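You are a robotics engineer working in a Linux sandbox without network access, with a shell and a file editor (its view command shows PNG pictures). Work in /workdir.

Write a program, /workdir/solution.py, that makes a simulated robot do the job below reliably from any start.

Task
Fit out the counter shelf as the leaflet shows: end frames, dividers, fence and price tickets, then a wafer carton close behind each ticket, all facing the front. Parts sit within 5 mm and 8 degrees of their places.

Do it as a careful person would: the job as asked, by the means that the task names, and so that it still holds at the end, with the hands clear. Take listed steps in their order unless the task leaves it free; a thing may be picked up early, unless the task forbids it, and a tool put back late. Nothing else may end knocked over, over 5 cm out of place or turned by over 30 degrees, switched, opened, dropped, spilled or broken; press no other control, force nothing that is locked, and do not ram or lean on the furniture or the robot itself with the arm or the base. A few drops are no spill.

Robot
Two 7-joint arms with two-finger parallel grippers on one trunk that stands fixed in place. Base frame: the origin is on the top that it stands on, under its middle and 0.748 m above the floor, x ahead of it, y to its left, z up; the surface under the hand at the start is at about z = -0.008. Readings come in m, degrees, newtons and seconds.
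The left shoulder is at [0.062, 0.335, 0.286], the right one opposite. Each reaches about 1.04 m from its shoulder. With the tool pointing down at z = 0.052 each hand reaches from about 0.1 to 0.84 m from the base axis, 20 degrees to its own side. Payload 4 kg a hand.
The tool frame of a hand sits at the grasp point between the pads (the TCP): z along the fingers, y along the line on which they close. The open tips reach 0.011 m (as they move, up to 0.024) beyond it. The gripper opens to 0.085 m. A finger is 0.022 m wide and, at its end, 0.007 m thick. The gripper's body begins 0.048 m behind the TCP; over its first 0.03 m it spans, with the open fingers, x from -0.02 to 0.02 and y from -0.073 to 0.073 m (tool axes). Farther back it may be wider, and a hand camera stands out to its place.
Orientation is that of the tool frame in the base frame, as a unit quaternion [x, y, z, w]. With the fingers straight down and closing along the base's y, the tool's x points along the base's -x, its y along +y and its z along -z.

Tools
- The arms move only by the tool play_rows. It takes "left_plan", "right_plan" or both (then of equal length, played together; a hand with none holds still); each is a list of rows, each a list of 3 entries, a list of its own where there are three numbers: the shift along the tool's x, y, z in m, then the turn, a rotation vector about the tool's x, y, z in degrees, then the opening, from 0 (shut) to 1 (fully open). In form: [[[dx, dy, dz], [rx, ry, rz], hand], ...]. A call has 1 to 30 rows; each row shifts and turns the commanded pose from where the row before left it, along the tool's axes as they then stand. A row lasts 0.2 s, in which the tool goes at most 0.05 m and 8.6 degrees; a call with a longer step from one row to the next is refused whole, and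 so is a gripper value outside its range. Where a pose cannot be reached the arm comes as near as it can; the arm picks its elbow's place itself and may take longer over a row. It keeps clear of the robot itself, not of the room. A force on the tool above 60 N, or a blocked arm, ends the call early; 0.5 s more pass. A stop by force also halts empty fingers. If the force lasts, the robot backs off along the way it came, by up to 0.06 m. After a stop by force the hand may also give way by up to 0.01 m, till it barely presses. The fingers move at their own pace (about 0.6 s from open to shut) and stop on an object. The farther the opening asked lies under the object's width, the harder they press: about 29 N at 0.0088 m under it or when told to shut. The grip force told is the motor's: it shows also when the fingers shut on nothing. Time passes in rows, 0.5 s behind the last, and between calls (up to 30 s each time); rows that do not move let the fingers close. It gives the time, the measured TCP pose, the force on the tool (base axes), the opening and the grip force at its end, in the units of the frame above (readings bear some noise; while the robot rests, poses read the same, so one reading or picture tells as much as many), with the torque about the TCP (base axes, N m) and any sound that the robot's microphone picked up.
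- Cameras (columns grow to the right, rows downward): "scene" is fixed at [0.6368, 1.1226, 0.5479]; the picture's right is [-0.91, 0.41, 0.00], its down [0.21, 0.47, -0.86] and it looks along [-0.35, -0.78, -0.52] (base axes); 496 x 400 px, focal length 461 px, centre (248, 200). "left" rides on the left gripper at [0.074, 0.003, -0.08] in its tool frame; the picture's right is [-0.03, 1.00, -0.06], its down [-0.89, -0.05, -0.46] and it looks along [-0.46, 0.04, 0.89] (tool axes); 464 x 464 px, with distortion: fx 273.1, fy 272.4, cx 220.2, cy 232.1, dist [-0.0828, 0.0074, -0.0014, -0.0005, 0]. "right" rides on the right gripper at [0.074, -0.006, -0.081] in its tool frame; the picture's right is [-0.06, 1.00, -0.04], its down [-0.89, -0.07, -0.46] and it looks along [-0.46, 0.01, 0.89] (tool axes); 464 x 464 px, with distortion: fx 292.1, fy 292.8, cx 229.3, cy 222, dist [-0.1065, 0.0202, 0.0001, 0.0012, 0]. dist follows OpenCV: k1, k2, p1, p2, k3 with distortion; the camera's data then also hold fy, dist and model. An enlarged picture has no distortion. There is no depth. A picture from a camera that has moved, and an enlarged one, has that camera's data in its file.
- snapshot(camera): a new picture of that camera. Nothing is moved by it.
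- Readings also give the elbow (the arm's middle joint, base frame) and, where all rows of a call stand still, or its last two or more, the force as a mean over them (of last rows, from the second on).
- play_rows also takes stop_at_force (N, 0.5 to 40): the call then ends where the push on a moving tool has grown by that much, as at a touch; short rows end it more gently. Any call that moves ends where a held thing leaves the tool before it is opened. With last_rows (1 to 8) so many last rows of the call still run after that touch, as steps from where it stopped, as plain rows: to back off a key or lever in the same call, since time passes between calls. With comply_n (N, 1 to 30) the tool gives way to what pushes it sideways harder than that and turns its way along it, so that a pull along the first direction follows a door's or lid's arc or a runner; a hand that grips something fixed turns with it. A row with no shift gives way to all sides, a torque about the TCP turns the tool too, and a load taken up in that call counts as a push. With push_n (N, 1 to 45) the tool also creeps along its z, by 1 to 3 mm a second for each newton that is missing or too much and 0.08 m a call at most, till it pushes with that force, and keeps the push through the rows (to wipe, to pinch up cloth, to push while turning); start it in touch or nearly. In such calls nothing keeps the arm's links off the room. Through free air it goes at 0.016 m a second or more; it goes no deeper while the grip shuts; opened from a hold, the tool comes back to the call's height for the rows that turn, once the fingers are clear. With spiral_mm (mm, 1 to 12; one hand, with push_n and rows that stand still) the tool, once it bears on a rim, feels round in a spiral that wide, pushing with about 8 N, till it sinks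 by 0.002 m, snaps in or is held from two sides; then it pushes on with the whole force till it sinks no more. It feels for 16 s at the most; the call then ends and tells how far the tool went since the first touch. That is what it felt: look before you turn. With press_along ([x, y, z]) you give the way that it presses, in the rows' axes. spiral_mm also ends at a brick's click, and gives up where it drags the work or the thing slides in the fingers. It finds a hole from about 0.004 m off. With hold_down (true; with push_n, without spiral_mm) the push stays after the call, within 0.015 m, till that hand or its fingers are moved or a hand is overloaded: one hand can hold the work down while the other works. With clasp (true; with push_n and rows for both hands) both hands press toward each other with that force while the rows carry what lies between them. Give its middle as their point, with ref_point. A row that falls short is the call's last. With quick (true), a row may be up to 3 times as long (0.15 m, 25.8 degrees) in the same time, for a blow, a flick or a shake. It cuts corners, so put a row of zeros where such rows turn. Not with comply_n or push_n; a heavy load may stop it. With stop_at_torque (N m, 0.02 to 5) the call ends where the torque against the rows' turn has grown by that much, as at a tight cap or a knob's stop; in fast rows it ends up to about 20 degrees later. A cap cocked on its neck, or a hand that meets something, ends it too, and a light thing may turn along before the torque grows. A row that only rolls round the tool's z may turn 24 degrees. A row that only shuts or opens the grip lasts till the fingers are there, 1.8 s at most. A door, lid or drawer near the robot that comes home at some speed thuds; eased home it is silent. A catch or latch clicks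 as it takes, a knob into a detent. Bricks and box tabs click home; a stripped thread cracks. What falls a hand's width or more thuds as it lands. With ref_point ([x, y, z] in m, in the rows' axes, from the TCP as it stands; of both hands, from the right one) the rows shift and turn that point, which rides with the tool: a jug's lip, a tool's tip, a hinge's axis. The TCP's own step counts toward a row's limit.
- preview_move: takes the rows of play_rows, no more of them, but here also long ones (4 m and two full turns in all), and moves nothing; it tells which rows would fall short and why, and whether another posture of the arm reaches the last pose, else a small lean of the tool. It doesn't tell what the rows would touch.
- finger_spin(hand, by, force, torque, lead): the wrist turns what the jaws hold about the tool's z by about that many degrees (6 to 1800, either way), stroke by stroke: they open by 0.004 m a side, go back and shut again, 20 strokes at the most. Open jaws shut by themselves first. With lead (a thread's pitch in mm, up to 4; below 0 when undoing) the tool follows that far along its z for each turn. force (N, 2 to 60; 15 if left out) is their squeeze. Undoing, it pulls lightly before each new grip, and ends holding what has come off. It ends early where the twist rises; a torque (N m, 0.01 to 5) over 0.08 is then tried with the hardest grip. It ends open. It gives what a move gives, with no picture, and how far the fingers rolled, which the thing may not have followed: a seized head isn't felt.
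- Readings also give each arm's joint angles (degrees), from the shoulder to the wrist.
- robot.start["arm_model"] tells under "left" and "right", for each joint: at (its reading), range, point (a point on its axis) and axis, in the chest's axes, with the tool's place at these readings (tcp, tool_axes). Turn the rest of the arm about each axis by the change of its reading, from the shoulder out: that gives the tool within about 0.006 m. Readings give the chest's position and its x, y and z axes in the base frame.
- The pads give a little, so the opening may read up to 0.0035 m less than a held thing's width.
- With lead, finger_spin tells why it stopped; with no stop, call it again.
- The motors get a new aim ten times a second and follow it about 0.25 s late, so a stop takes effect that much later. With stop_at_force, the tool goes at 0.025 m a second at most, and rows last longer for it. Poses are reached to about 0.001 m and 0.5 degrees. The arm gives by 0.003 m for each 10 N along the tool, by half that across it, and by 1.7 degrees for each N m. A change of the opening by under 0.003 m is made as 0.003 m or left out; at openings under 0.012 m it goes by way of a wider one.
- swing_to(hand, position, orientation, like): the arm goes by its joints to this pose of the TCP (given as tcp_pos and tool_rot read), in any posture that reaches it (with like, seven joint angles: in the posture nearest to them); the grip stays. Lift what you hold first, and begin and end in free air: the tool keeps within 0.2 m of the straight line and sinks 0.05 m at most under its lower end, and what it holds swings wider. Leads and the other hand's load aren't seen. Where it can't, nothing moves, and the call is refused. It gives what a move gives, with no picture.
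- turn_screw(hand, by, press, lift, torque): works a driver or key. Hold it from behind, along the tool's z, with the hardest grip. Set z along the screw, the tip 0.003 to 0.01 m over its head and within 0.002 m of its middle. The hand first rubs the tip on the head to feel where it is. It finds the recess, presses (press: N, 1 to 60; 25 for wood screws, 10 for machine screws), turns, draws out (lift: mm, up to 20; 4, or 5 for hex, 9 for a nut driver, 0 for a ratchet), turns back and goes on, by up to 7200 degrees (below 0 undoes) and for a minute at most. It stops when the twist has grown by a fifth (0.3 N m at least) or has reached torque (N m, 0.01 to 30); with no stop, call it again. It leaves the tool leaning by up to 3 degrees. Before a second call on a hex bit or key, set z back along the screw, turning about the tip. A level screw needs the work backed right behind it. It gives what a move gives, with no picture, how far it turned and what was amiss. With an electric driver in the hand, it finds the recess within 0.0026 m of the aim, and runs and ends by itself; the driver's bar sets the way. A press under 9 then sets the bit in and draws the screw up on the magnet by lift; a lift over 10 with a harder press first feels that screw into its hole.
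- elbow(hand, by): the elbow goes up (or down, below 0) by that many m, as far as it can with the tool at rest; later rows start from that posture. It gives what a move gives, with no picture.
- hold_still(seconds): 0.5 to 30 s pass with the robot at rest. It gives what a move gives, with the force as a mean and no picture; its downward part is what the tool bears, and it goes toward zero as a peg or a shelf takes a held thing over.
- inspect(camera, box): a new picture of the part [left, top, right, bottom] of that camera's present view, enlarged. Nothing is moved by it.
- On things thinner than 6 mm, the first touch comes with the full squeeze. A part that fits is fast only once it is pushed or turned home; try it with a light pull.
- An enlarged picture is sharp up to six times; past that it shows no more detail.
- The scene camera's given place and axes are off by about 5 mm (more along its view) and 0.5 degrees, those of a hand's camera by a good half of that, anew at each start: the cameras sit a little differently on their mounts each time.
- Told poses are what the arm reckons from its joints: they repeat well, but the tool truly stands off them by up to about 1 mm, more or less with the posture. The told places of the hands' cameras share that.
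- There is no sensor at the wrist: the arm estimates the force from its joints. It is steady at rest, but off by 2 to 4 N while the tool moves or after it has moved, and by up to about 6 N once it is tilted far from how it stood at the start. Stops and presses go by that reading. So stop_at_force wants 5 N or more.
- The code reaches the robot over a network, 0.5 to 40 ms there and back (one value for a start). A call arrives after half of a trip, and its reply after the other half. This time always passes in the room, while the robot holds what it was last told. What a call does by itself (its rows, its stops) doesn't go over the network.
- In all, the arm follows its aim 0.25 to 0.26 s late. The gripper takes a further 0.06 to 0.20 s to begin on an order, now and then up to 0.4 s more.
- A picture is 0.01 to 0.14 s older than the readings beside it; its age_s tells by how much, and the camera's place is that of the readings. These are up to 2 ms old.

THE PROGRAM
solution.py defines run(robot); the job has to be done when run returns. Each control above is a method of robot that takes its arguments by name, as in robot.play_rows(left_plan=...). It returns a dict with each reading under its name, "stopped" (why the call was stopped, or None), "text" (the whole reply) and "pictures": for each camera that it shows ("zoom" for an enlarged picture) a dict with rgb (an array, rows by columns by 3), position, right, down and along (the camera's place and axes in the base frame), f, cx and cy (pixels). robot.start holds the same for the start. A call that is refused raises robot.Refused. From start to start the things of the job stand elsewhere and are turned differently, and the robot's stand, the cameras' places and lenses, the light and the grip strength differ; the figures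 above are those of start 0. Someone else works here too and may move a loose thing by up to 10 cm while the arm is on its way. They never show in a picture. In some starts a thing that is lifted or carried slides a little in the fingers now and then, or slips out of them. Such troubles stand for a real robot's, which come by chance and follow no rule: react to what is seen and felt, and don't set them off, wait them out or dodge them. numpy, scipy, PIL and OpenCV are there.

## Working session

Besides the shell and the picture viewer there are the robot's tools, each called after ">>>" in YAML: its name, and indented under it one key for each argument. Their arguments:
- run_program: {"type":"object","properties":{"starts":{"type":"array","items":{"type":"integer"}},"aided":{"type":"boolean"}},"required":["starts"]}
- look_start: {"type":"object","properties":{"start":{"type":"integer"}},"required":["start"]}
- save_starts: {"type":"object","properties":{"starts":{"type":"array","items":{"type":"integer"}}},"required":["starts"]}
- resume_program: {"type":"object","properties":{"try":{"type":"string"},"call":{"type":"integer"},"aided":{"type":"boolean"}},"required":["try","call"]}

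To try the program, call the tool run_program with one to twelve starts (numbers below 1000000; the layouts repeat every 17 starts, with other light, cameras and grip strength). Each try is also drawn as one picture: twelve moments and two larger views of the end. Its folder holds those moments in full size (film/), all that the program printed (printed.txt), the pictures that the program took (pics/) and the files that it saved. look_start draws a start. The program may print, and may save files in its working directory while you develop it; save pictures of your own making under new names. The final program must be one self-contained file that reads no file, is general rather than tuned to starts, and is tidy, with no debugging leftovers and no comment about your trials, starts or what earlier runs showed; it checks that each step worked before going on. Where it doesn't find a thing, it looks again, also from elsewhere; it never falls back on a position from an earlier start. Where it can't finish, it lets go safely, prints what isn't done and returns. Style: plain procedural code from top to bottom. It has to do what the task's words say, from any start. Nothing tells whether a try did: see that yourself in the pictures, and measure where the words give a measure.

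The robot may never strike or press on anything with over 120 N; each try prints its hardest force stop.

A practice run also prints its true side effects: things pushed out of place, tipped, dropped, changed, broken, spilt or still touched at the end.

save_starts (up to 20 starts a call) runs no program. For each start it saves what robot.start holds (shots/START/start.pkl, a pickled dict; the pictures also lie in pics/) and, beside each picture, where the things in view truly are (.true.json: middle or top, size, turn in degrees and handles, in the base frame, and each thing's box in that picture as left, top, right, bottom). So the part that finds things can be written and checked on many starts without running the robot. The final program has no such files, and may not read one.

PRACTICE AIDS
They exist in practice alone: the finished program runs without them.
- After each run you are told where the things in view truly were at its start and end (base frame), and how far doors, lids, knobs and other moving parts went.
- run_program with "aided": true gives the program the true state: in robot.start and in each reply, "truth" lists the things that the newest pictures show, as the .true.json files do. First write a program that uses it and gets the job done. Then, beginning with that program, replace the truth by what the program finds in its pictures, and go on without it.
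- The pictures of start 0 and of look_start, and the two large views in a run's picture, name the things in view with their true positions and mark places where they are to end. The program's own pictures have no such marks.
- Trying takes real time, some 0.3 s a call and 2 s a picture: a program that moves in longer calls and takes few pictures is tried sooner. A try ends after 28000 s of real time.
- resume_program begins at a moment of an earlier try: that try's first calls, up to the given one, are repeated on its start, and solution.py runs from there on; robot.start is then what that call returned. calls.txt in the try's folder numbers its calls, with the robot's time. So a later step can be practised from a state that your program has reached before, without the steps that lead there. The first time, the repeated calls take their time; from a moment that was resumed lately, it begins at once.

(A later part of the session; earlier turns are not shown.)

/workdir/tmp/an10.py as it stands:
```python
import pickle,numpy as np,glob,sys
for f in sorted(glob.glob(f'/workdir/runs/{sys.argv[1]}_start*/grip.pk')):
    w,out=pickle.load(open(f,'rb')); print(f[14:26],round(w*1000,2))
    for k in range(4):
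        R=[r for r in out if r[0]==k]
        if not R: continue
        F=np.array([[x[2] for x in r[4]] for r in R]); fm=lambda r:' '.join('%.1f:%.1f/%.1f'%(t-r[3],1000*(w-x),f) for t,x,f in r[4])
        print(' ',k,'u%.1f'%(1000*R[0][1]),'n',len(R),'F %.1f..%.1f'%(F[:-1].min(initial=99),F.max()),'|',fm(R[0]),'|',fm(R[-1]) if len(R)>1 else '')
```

```bash
cd /workdir; python3 tmp/an10.py 021
```

```text
021_start16/ 30.62
  0 u2.9 n 1 F 99.0..0.0 | 1.9:2.9/0.0 3.2:2.9/0.0 4.6:2.9/0.0 | 
  1 u3.5 n 20 F 4.4..9.6 | 1.3:1.7/9.6 2.7:1.7/9.1 4.2:1.7/9.2 | 1.4:2.1/7.7 2.7:2.1/8.3 4.0:2.1/8.2
  2 u4.2 n 20 F 6.7..10.2 | 1.1:2.1/9.4 2.6:2.1/9.3 4.2:2.1/9.5 | 1.4:2.1/7.8 2.9:2.1/7.3 4.4:2.1/7.9
  3 u5.0 n 20 F 6.6..8.8 | 2.0:3.3/7.1 3.4:3.3/7.0 4.7:3.3/6.6 | 1.3:3.3/8.2 2.8:3.3/7.9 4.2:3.3/8.1
021_start2/g 28.39
  0 u2.9 n 4 F 1.5..8.5 | 1.1:1.8/7.9 2.5:1.8/8.1 3.8:1.8/8.5 | 1.1:2.5/0.9 2.4:2.5/0.4 3.8:2.5/0.8
  1 u3.5 n 2 F 7.7..8.2 | 1.2:2.1/7.7 2.5:2.1/8.2 3.8:1.8/8.2 | 1.9:3.2/0.0 3.4:3.6/0.1 4.8:3.6/0.0
  2 u4.2 n 10 F 1.5..9.1 | 1.1:2.5/9.0 2.5:2.5/8.3 3.8:2.5/8.5 | 1.1:3.2/1.0 2.6:3.2/1.0 4.2:3.2/0.5
  3 u5.0 n 20 F 7.0..9.7 | 1.3:2.9/8.8 2.9:2.9/8.6 4.2:2.9/9.1 | 1.1:3.2/7.9 2.6:3.2/7.9 4.2:3.2/8.1
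021_start4/g 29.64
  0 u2.9 n 11 F 2.6..8.9 | 1.1:0.8/8.5 2.5:0.8/8.9 3.8:0.8/7.9 | 1.8:3.2/0.1 3.1:3.2/0.1 4.4:3.2/0.1
  1 u3.5 n 20 F 5.6..10.2 | 1.3:1.2/9.5 2.6:1.2/9.1 3.9:1.2/9.2 | 1.1:1.2/6.7 2.4:1.2/6.3 3.9:1.2/7.0
  2 u4.2 n 20 F 5.7..10.4 | 1.3:1.6/10.4 2.8:1.6/9.9 4.3:1.6/9.8 | 1.3:2.4/7.5 2.7:2.4/7.9 4.0:2.4/6.7
  3 u5.0 n 20 F 3.2..7.9 | 1.9:3.2/4.0 3.1:3.2/3.8 5.3:3.6/5.1 | 1.1:3.6/7.4 2.4:3.6/7.2 3.9:3.6/7.5
021_start6/g 30.98
  0 u5.0 n 20 F 8.9..11.1 | 1.1:1.3/11.1 2.4:1.3/10.8 3.7:1.3/11.0 | 1.1:1.3/9.5 2.5:1.3/9.8 3.8:1.3/9.6
  1 u2.9 n 20 F 4.6..5.6 | 1.1:0.6/5.0 2.6:0.6/5.5 3.9:0.6/5.0 | 1.3:0.6/5.4 2.8:0.6/5.2 4.1:0.6/5.6
  2 u3.5 n 20 F 6.5..8.3 | 1.3:0.6/7.2 2.6:0.6/7.1 3.9:0.6/7.0 | 1.1:0.6/7.3 2.6:0.6/7.7 4.1:0.6/7.6
  3 u4.2 n 20 F 7.1..10.2 | 1.1:0.6/9.7 2.6:0.6/9.7 3.9:0.6/9.2 | 1.1:1.1/7.7 2.4:1.1/8.2 3.7:1.1/7.9
021_start9/g 29.38
  0 u5.0 n 1 F 99.0..0.0 | 1.8:5.0/0.0 3.2:5.0/0.0 4.5:5.0/0.0 | 
  1 u2.9 n 3 F 9.0..9.9 | 1.1:1.0/9.5 2.6:1.0/9.7 4.1:1.0/9.0 | 1.8:3.4/0.0 3.3:3.4/0.1 4.9:3.4/0.1
  2 u3.5 n 3 F 4.5..6.8 | 1.6:2.7/6.5 3.1:2.7/6.8 4.5:2.7/6.3 | 1.7:-5.7/0.0 2.3:3.4/0.0 3.0:3.4/0.0
  3 u4.2 n 20 F 7.6..11.5 | 1.3:2.2/10.2 2.6:2.2/11.1 4.0:2.2/10.7 | 1.3:2.7/8.8 2.8:2.7/8.1 4.4:2.7/8.8
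```

```bash
cd /workdir/src; wc -l *.py; cat p1_base.py
```

```text
    80 dev.py
   138 p1_base.py
   169 p2_shapes.py
   410 p3_vision.py
   290 p4_motion.py
   174 p5_grasps.py
   164 p6_survey.py
   380 p7_job.py
    35 x1.py
    55 x2.py
    67 x3.py
    82 x4.py
    11 x5.py
    19 x6.py
    28 x7.py
    28 x8.py
  2130 total
"""Fit out the counter shelf in the leaflet's order: end frames, dividers, tickets, fence, cartons.

Lengths are in metres and angles in degrees. A pose is a 4 x 4 matrix in the base frame. The frame
of a part has its origin under the middle of its foot, x along it, -y to its front and z up.
"""
import functools
import itertools

import cv2
import numpy as np
from scipy.ndimage import gaussian_filter1d, map_coordinates, maximum_filter, maximum_filter1d
from scipy.optimize import least_squares
from scipy.spatial import cKDTree
from scipy.spatial.transform import Rotation

# The kit at its nominal size; the true size is measured on the shelf. The shelf's origin lies on
# the counter under its middle front socket.
STEPS = ("end frame", "divider", "ticket", "fence", "carton")
COLOURS = ("red", "yellow", "green", "purple")  # left to right, as on the leaflet
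LANES = (-0.117, -0.039, 0.039, 0.117)
RAILS = (-0.156, -0.078, 0.0, 0.078, 0.156)
SOCKETS = np.array([(x, y, 0.05) for y in (0.0, 0.1) for x in RAILS]
                   + [(-0.148, -0.024, 0.05), (0.148, -0.024, 0.05)])
RIM_INNER, RIM_OUTER = 0.0044, 0.0068
SIZE = {"end frame": (0.104, 0.004, 0.102), "divider": (0.104, 0.004, 0.062),
        "fence": (0.3, 0.004, 0.059), "ticket": (0.06, 0.003, 0.05), "carton": (0.06, 0.03, 0.125)}
BARS = {"end frame": (0.026, 0.0555, 0.085), "divider": (0.026, 0.045), "fence": (0.026, 0.042)}
SUPPLY_FLOOR, SUPPLY_TOP = 0.004, 0.019
CARTON_ROWS_APART, WEB_WIDTH = 0.06, 0.028  # in the delivery insert
# How busy and how light the print on a front (-1) or a back (1) is at each tenth of the height.
PRINTS = {("ticket", -1): ((0.3, 0.6, 0.9, 1.0, 1.0, 0.5, 0.3, 0.7, 0.5), (0.5, 0.3, -0.3, -0.4, 0.0, 0.7, -0.7, 0.6, -0.4)),
          ("ticket", 1): ((0.0,) * 9, (0.0,) * 9),
          ("carton", -1): ((0.3, 0.2, 0.2, 0.3, 0.3, 0.4, 0.8, 0.8, 0.3), (-0.3, -0.6, 0.3, 0.5, -0.9, 0.2, 1.0, -0.8, -0.2)),
          ("carton", 1): ((0.4, 0.8, 0.9, 0.9, 0.5, 0.1, 0.3, 0.3, 0.1), (-0.5, -0.2, 0.2, 0.8, 0.1, -0.9, 0.3, 0.6, -0.3))}

# The robot.
HANDS = ("left", "right")
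OTHER = {"left": "right", "right": "left"}
SHOULDER = {"left": np.array([0.06, 0.33, 0.286]), "right": np.array([0.06, -0.33, 0.286])}
POLE = (0, 0, 0.1), (-0.136, 0, 0.647)
UPPER_ARM, FOREARM, WRIST_BEHIND_TCP = 0.4208, 0.3143, 0.3095
FULL_OPENING = 0.085
PARKING = {"left": (0.22, 0.6, 0.34, 50), "right": (0.3, -0.1, 0.37, 45)}
PARKED_JOINTS = {"left": [-39, 0, 20, 101, 0, 80, 10], "right": [44, 3, 0, 92, 0, 85, 1]}

# What a detour is worth when grasps are weighed against each other.
EXTRA_CARRY, HAND_OVER = 4, 16

UP = np.array([0.0, 0.0, 1.0])
world = {}
chance = np.random.default_rng(0)


class Trouble(Exception):
    """A step did not work out."""


# ---------------------------------------------------------------- geometry

def shift(x=0.0, y=0.0, z=0.0):
    pose = np.eye(4)
    pose[:3, 3] = x, y, z
    return pose


def turn(axis, degrees):
    i, j = {"x": (1, 2), "y": (2, 0), "z": (0, 1)}[axis]
    c, s = np.cos(np.radians(degrees)), np.sin(np.radians(degrees))
    pose = np.eye(4)
    pose[i, i], pose[i, j], pose[j, i], pose[j, j] = c, -s, s, c
    return pose


def nudge(six):
    """The pose made of a shift and a rotation vector (in radians)."""
    pose = shift(*six[:3])
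    pose[:3, :3] = cv2.Rodrigues(np.array(six[3:6], float))[0]
    return pose


def about(pivot, change):
    """A change given in the pivot's frame, as it acts in the frame that the pivot is given in."""
    return pivot @ change @ inverse(pivot)


def inverse(pose):
    return np.linalg.inv(pose)


def carry(pose, points):
    return np.asarray(points, float) @ pose[:3, :3].T + pose[:3, 3]


def rotation_vector(pose):
    return np.degrees(Rotation.from_matrix(pose[:3, :3]).as_rotvec())


def yaw_of(pose):
    return np.degrees(np.arctan2(pose[1, 0], pose[0, 0]))


def wrapped(degrees):
    return (degrees + 180) % 360 - 180


def length(vectors):
    return np.linalg.norm(vectors, axis=-1)


def unit(vectors):
    return vectors / np.maximum(length(vectors), 1e-12)[..., None]


def scaled(x=0.0, y=0.0, z=0.0):
    """A shift given in the kit's nominal measures."""
    return shift(*world["scale"] * np.array([x, y, z]))


def size_of(kind):
    return world["scale"] * np.array(SIZE[kind])


def corners(size, floor=0.0):
    """The corners of a box that stands on its frame's origin, from the height floor up."""
    return np.array([(x * size[0], y * size[1], z)
                     for z in (floor, size[2]) for x in (-0.5, 0.5) for y in (-0.5, 0.5)])


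def hand_pose(x, y, z, heading, tilt=0.0, lean=0.0):
    """Fingers down, the camera's side toward heading; tilt leans the wrist to that side."""
    return shift(x, y, z) @ turn("z", heading) @ turn("x", 180 + lean) @ turn("y", -tilt)


def hand_numbers(pose):
    """The arguments of hand_pose that give this pose."""
    heading = np.arctan2(pose[0, 1], -pose[1, 1])
    tilt = np.arctan2(-pose[2, 0], -pose[2, 2])
    return np.r_[pose[:3, 3], np.degrees([heading, tilt, np.arcsin(-pose[2, 1])])]
```

```bash
cd /workdir/src; cat p7_job.py
```

```text
# ---------------------------------------------------------------- handling the parts

def is_gripped(hand, grasp):
    if grasp["width"] < 0.01:
        return 0.0012 < grip_width(hand) < grasp["width"] + 0.003
    return world["readings"][hand + "_grip_force"] > 2 and abs(grip_width(hand) - grasp["width"]) < 0.006


def close_on(hand, grasp):
    """Shut on a thin part; squeeze a wide one only as hard as it takes."""
    if grasp["width"] < 0.01:
        set_opening(hand, 0)
        return
    for under in (0.0035, 0.0066):
        set_opening(hand, grasp["width"] - under)
        if world["readings"][hand + "_grip_force"] > 4.5:
            return


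def let_go(hand, grasp):
    """Open the fingers a little and draw them back."""
    set_opening(hand, min(grasp["opening"], grasp["width"] + 0.01))
    feel_toward(hand, tool_pose(hand) @ shift(z=-grasp["depth"] - 0.02), force=10)


def take(part):
    """Pick the part up, or take it out of the other hand."""
    giver = part["hand"]
    for _, hand, grasp in ranked_grasps(part, routes(part)[1].min(0)):
        tool = pose_of(part) @ grasp["tool"]
        if not giver:
            get_ready(hand)
        set_opening(hand, grasp["opening"])
        way = way_to(hand, stand_off(tool, grasp), [tool])
        part["failures"].append((hand, tool))
        if way:
            break
    else:
        raise Trouble("no hand can get at it")
    move(hand, *way)
    rest()

    pose = pose_of(part)
    spot = tool @ shift(z=tip_reach(grasp["width"]) - grasp["depth"])
    leeway = (0.003, 0.004, 0.001, 1, 0.3, 0.15 / size_of(part["kind"])[0])
    seen_at, match, seen = polish(part, pose, [look(hand, frame_points(part, pose))], leeway, spot, rounds=4)
    aside = (inverse(spot) @ seen_at @ inverse(pose) @ spot)[1, 3]
    if match > 0.55 and abs(aside) < 0.005:
        tool = tool @ shift(y=aside)
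    elif seen > 0.2 and not giver and not part.pop("looked again", False):
        part["failures"].pop()
        part["looked again"] = True
        raise Trouble("it is not where it was")

    tip_travel = tip_reach(grasp["width"]) - tip_reach(grasp["opening"])
    beyond = 0 if grasp["depth"] else 0.006 + tip_travel
    shortfall = feel_toward(hand, tool @ shift(z=beyond))
    if shortfall < beyond + 0.002:
        if shortfall > 0:
            move(hand, tool_pose(hand) @ shift(z=-tip_travel - 0.0003))
        close_on(hand, grasp)
    if not is_gripped(hand, grasp):
        let_go(hand, grasp)
        raise Trouble("the fingers did not get hold of it")

    given_by = part["grip"]
    x, _, z = (inverse(tool) @ tool_pose(hand))[:3, 3]
    part.update(hand=hand, grip=grasp, grasp=grasp["tool"] @ shift(x, 0, z))
    if giver:
        let_go(giver, given_by)
    else:
        gripped_at = tool_pose(hand)
        way_out = pose_of(part)[:3, 2] if stands_upright(pose) else UP
        if feel_toward(hand, shift(*0.028 * way_out) @ gripped_at, force=15) > 0.002:
            feel_toward(hand, gripped_at, force=15)
            part["hand"] = None
            let_go(hand, grasp)
            raise Trouble("it is stuck")
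    part["failures"].pop()


def watch(part, points, earlier=()):
    """The earlier pictures of the held part and, if the free hand gets a view, one more from another side."""
    closing = tool_pose(part["hand"])[:3, 1]
    directions = np.array([from_above(azimuth, slant) for azimuth in range(0, 360, 15) for slant in (5, 25, 45, 58)])
    suitable = np.abs(directions @ closing) > 0.6
    for view in earlier:
        suitable &= directions @ unit(camera_pose(view)[:3, 3] - points.mean(0)) < 0.85
    try:
        return [*earlier, look_at(OTHER[part["hand"]], points, directions[suitable], 0.27, part=part)]
    except Trouble:
        return [*earlier]


def measure_grasp(part, views, leeway=(0.006, 0.0004, 0.01, 0.4, 4, 0.3)):
    """See how the part sits in the fingers now. Returns whether the pictures tell."""
    tool = tool_pose(part["hand"])
    pose, match, seen = polish(part, pose_of(part), views, leeway, pivot=tool @ shift(z=0.012))
    if match > 0.6 and seen > 0.15:
        part["grasp"] = inverse(pose) @ tool
    return match > 0.6 and seen > 0.15


def follow_shelf(views):
    """If the pictures show that the shelf has shifted, note that for all that stands on it."""
    drift = shelf_drift(views)
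    if drift is not None and length(carry(drift, SOCKETS) - SOCKETS).mean() > 0.0018:
        change = about(world["shelf"], drift)
        for part in world["parts"]:
            if not at_home(part):
                part["pose"] = change @ part["pose"]
        world["shelf"] = change @ world["shelf"]


def way_down(part, pose):
    """Poses of the part from just above all that is near down to this one, keeping off a leaning end frame."""
    points, solids = part_body(part["kind"])[1], scenery(without=part)

    def room(x, z):
        return gap(carry(pose @ shift(x, 0, z), points), solids)

    top = 0.016 + next((z for z in np.arange(0.02, 0.15, 0.004) if room(0, z) > 0.011), 0.15)
    aside = max((0, -0.003, 0.003), key=lambda x: min(room(x, 0.08), 0.006))
    steps = [(aside, top), (aside, 0.085), (0, 0.07)] if aside else [(0, top)]
    return [pose @ shift(x, 0, z) for x, z in steps] + [pose]


def lowest_hold(part, pose):
    """How far above this pose the part has to be let go, if the fingers would meet something farther down."""
    points = carry(pose @ part["grasp"], hand_body(part["grip"]["opening"])[1])
    solids = scenery(without=part)
    return next((z for z in np.arange(0, 0.012, 0.001) if gap(points + z * UP, solids) > 0.003), 0)


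def present(part, pose):
    """Carry the held part to above this pose, and let the free hand see how it sits in the fingers."""
    hand, watcher = part["hand"], OTHER[part["hand"]]
    park(watcher)
    travel(hand, way_down(part, pose)[0] @ part["grasp"], [pose @ part["grasp"]])
    set_opening(watcher, FULL_OPENING)
    points = frame_points(part, pose_of(part), pose)
    views = watch(part, points)
    if views and not measure_grasp(part, views):
        views = watch(part, points, views)
        if not measure_grasp(part, views, (0.01, 0.001, 0.012, 2, 12, 1)):
            raise Trouble("it cannot be made out in the fingers")
    flip = inverse(read_prints(part, pose_of(part), views, half_turns())) @ pose_of(part)
    if not np.allclose(flip, np.eye(4)):
        tool = flip @ part["grip"]["tool"]
        part.update(grasp=flip @ part["grasp"],
                    grip=min(grasps_of(part["kind"]), key=lambda grasp: np.abs(grasp["tool"] - tool).sum()))
        raise Trouble("it is the wrong way round")
    if not in_reach(hand, [pose @ part["grasp"]]):
        park(watcher)


def seat(part, pose):
    """Lower the held part to this pose; where it meets a rim, probe round about until it goes in."""
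    hand, height, way = part["hand"], lowest_hold(part, pose), way_down(part, pose)
    probes = [carry(turn("z", angle), (radius, 0, 0))
              for radius, angles in ((0, [0, 0]), (0.0015, (90, 270, 0, 180)), (0.0025, (45, 225, 135, 315)), (0.0033, (90, 270, 0, 180)))
              for angle in angles]
    above = (way[0] - pose)[2, 3]
    for probe in probes:
        steps = [each for each in way[:-1] if (each - pose)[2, 3] < above + 0.001] or [shift(z=above) @ pose]
        for each in steps + [shift(z=height) @ pose]:
            if feel_toward(hand, each @ shift(*probe) @ part["grasp"]):
                break
        measure_grasp(part, [look(OTHER[hand], frame_points(part, pose_of(part)))], (0.002, 0.0002, 0.008, 0.2, 3, 0.2))
        if (pose_of(part) - pose)[2, 3] < max(height + 0.003, 0.008):
            return
        feel_toward(hand, shift(z=0.008) @ tool_pose(hand), force=15)
        above = (pose_of(part) - pose)[2, 3]
    raise Trouble("it does not go in")


def set_down(part, pose):
    """Bring the held part to this pose on the shelf, let go of it and see that it stands there."""
    hand, place = part["hand"], inverse(world["shelf"]) @ pose
    part["failures"].append((hand, pose @ part["grip"]["tool"]))
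    present(part, pose)
    follow_shelf([look(each) for each in HANDS])
    pose = world["shelf"] @ place
    seat(part, pose)
    part["failures"].pop()
    part.update(hand=None, pose=pose, doubtful=True)
    let_go(hand, part["grip"])
    seen_at, match, seen = fit_standing(part, pose, [look(each, frame_points(part, pose)) for each in HANDS])
    if match > 0.6 and seen > 0.15 and lies_near(part, seen_at, pose):
        part.update(pose=seen_at, doubtful=False)


def hand_over(part, pose):
    """Hold the part out at this pose for the other hand to take."""
    giver, taker = part["hand"], OTHER[part["hand"]]
    park(taker)
    travel(giver, pose @ part["grip"]["tool"])
    set_opening(taker, FULL_OPENING)
    points, away = frame_points(part, pose_of(part)), tool_pose(giver)[:3, 2]
    azimuth = np.degrees(np.arctan2(away[1], away[0]))
    views = [look_at(taker, points, from_above(azimuth + side, slant), 0.22, part=part)
             for side, slant in ((0, 10), (-60, 45), (60, 45))]
    if not measure_grasp(part, views, (0.008, 0.002, 0.005, 12, 12, 3)):
        raise Trouble("it cannot be made out in the fingers")
    take(part)


def pass_on(part):
    """Bring the held part one step nearer to its place."""
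    row, grip = HANDS.index(part["hand"]), part["grip"]
    poses, tables = routes(part)
    costs = tables[:, row, grip["number"]]
    meeting = exchange(part, part["hand"], grip, tables.min(0)) if costs.min() > HAND_OVER else None
    if meeting is not None:
        hand_over(part, meeting)
    elif np.isfinite(costs.min()):
        set_down(part, poses[costs.argmin()])
    else:
        lay_aside(part)


def lay_aside(part):
    """Lower the held part to where it was picked up until it touches, and let go."""
    hand = part["hand"]
    way = way_to(hand, shift(z=0.04) @ part["pose"] @ part["grasp"])
    if way:
        move(hand, *way)
    lowest = carry(pose_of(part), part_body(part["kind"])[1])[:, 2].min()
    feel_toward(hand, shift(z=world["counter"] - lowest) @ tool_pose(hand), force=5)
    part.update(pose=pose_of(part), hand=None, doubtful=True)
    let_go(hand, part["grip"])


# ---------------------------------------------------------------- the job

def lies_near(part, pose, wanted):
    """Whether the part is where it is wanted. A seat keeps its part nearer than the pictures can tell."""
    miss = inverse(middle_of(part["kind"], wanted)) @ middle_of(part["kind"], pose)
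    slack = 0.8 if part["kind"] == "carton" else 1.2
    return length(miss[:3, 3]) < slack * 0.005 and length(rotation_vector(miss)) < slack * 8


def is_placed(part):
    return (not (part["lost"] or part["hand"] or part["doubtful"])
            and any(lies_near(part, part["pose"], goal) for goal in goal_poses(part)))


def install(part):
    """Work on one part until it is seen in its place, whatever happens to it on the way."""
    troubles = 0
    for _ in range(30):
        if part["hand"] and not is_gripped(part["hand"], part["grip"]):
            print(f"The {name_of(part)} slipped out of the fingers.")
            part.update(pose=pose_of(part), hand=None, lost=True)
        if is_placed(part) or troubles > (2 if part["lost"] else 6):
            break
        step = search_for if part["lost"] else pass_on if part["hand"] else examine if part["doubtful"] else take
        try:
            step(part)
        except (Trouble, world["robot"].Refused) as trouble:
            print(f"The {name_of(part)}: {trouble}.")
            troubles += not part["hand"] or is_gripped(part["hand"], part["grip"])
            part["doubtful"] = True
    if part["hand"]:
        lay_aside(part)


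def attempt(step, *arguments, times=1):
    """Try a step until it works, so many times at most."""
    for _ in range(times):
        try:
            step(*arguments)
            return
        except (Trouble, world["robot"].Refused) as trouble:
            print(f"Held up: {trouble}.")


def carton_rows():
    """The direction along the insert that leads away from its tickets, and its cartons in that order."""
    cartons = [part for part in world["parts"] if part["kind"] == "carton" and part["home"] is not None]
    if len(cartons) < 2:
        raise Trouble("the delivery insert cannot be made out")
    home = cartons[0]["home"]
    along = home[:3, 1] * np.sign(home[:3, 1] @ world["shelf"][:3, 1])
    return along, sorted(cartons, key=lambda part: part["home"][:3, 3] @ along)


def slide_insert(drawn_out):
    """Pinch the web between the two emptied carton slots and slide the insert till it is drawn out this far."""
    along, cartons = carton_rows()
    a, b = (part["home"][:3, 3] for part in cartons[-2:])
    across = (b - a) * np.sign(np.cross(b - a, along)[2])
    web = shift(*(a + b)[:2] / 2, world["counter"]) @ turn("z", np.degrees(np.arctan2(across[1], across[0])))
    web = web @ scaled(y=-CARTON_ROWS_APART, z=SUPPLY_TOP)
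    grasp = {"width": world["scale"] * WEB_WIDTH, "opening": 0.046, "depth": 0.009}
    tool = web @ hand_pose(0, 0, -grasp["depth"], -90, 14) @ shift(z=-tip_reach(grasp["width"]))
    slide = shift(*(drawn_out - world["insert drawn out"]) * web[:3, 1])

    get_ready("right")
    rise("right")
    set_opening("right", grasp["opening"])
    travel("right", shift(z=0.03) @ tool, [tool, slide @ tool])
    for probe in (0, 0.004, -0.004, 0.008, -0.008):
        aim = shift(*probe * web[:3, 1]) @ tool
        move("right", shift(z=0.02) @ aim, step=0.01)
        if feel_toward("right", aim) < 0.004:
            close_on("right", grasp)
            break
    gripped_at = tool_pose("right")
    if is_gripped("right", grasp):
        feel_toward("right", slide @ gripped_at, force=15)
    change = tool_pose("right") @ inverse(gripped_at)
    world["insert drawn out"] += (tool_pose("right") - gripped_at)[:3, 3] @ web[:3, 1]
    world["supplies"]["insert"] = carry(change, world["supplies"]["insert"])
    for part in world["parts"]:
        if part["supply"] == "insert" and part["home"] is not None:
            part.update(pose=change @ part["pose"] if at_home(part) else part["pose"], home=change @ part["home"])
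    let_go("right", grasp)
    if abs(drawn_out - world["insert drawn out"]) > 0.015:
        raise Trouble("the delivery insert did not slide")


def uncover_tickets():
    """Make room for the hands at the tickets, which stand between a row of cartons and the left arm's column.

    That row waits at the back of the shelf for its turn, and the insert is drawn away from the column.
    """
    for carton in filter(at_home, carton_rows()[1][:-2]):
        carton["waiting"] = True
        install(carton)
        carton["waiting"] = False
    slide_insert(0.09)


def review():
    """Look the whole shelf over, and doubt every part that is not seen in its place."""
    park("right")
    set_opening("left", FULL_OPENING)
    yaw = yaw_of(world["shelf"])
    area = carry(world["shelf"] @ scaled(y=0.025), corners(world["scale"] * np.array([0.32, 0.17, 0.15]), 0.04))
    views = [look_at("left", area, from_above(yaw + azimuth, slant), 0.33)
             for azimuth, slant in ((-120, 35), (180, 30), (0, 0), (30, 25))]
    follow_shelf(views)
    for part in filter(is_placed, world["parts"]):
        part["pose"], match, _ = fit_standing(part, part["pose"], views)
        part["doubtful"] = match < 0.6 or not is_placed(part)


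def fit_out():
    park("right")
    world["shelf"], world["scale"] = search_shelf()
    gauge_camera("left")
    world["parts"] = list_parts()
    survey("block")
    park("left")
    gauge_camera("right")
    survey("insert")
    for _ in range(3):
        for kind in STEPS:
            parts = [part for part in world["parts"] if part["kind"] == kind]
            if kind == "ticket" and any(map(at_home, parts)):
                attempt(uncover_tickets, times=3)
            for part in parts:
                install(part)
            if world["insert drawn out"] > 0.015:
                attempt(slide_insert, 0, times=3)
        attempt(review)
        if all(map(is_placed, world["parts"])):
            return


def run(robot):
    begin(robot)
    attempt(fit_out)
    for hand in reversed(HANDS):
        attempt(park, hand)
    undone = [name_of(part) for part in world["parts"] or list_parts() if not is_placed(part)]
    print("Not done: " + ", ".join(undone) + "." if undone else "The shelf is fitted out.")
```

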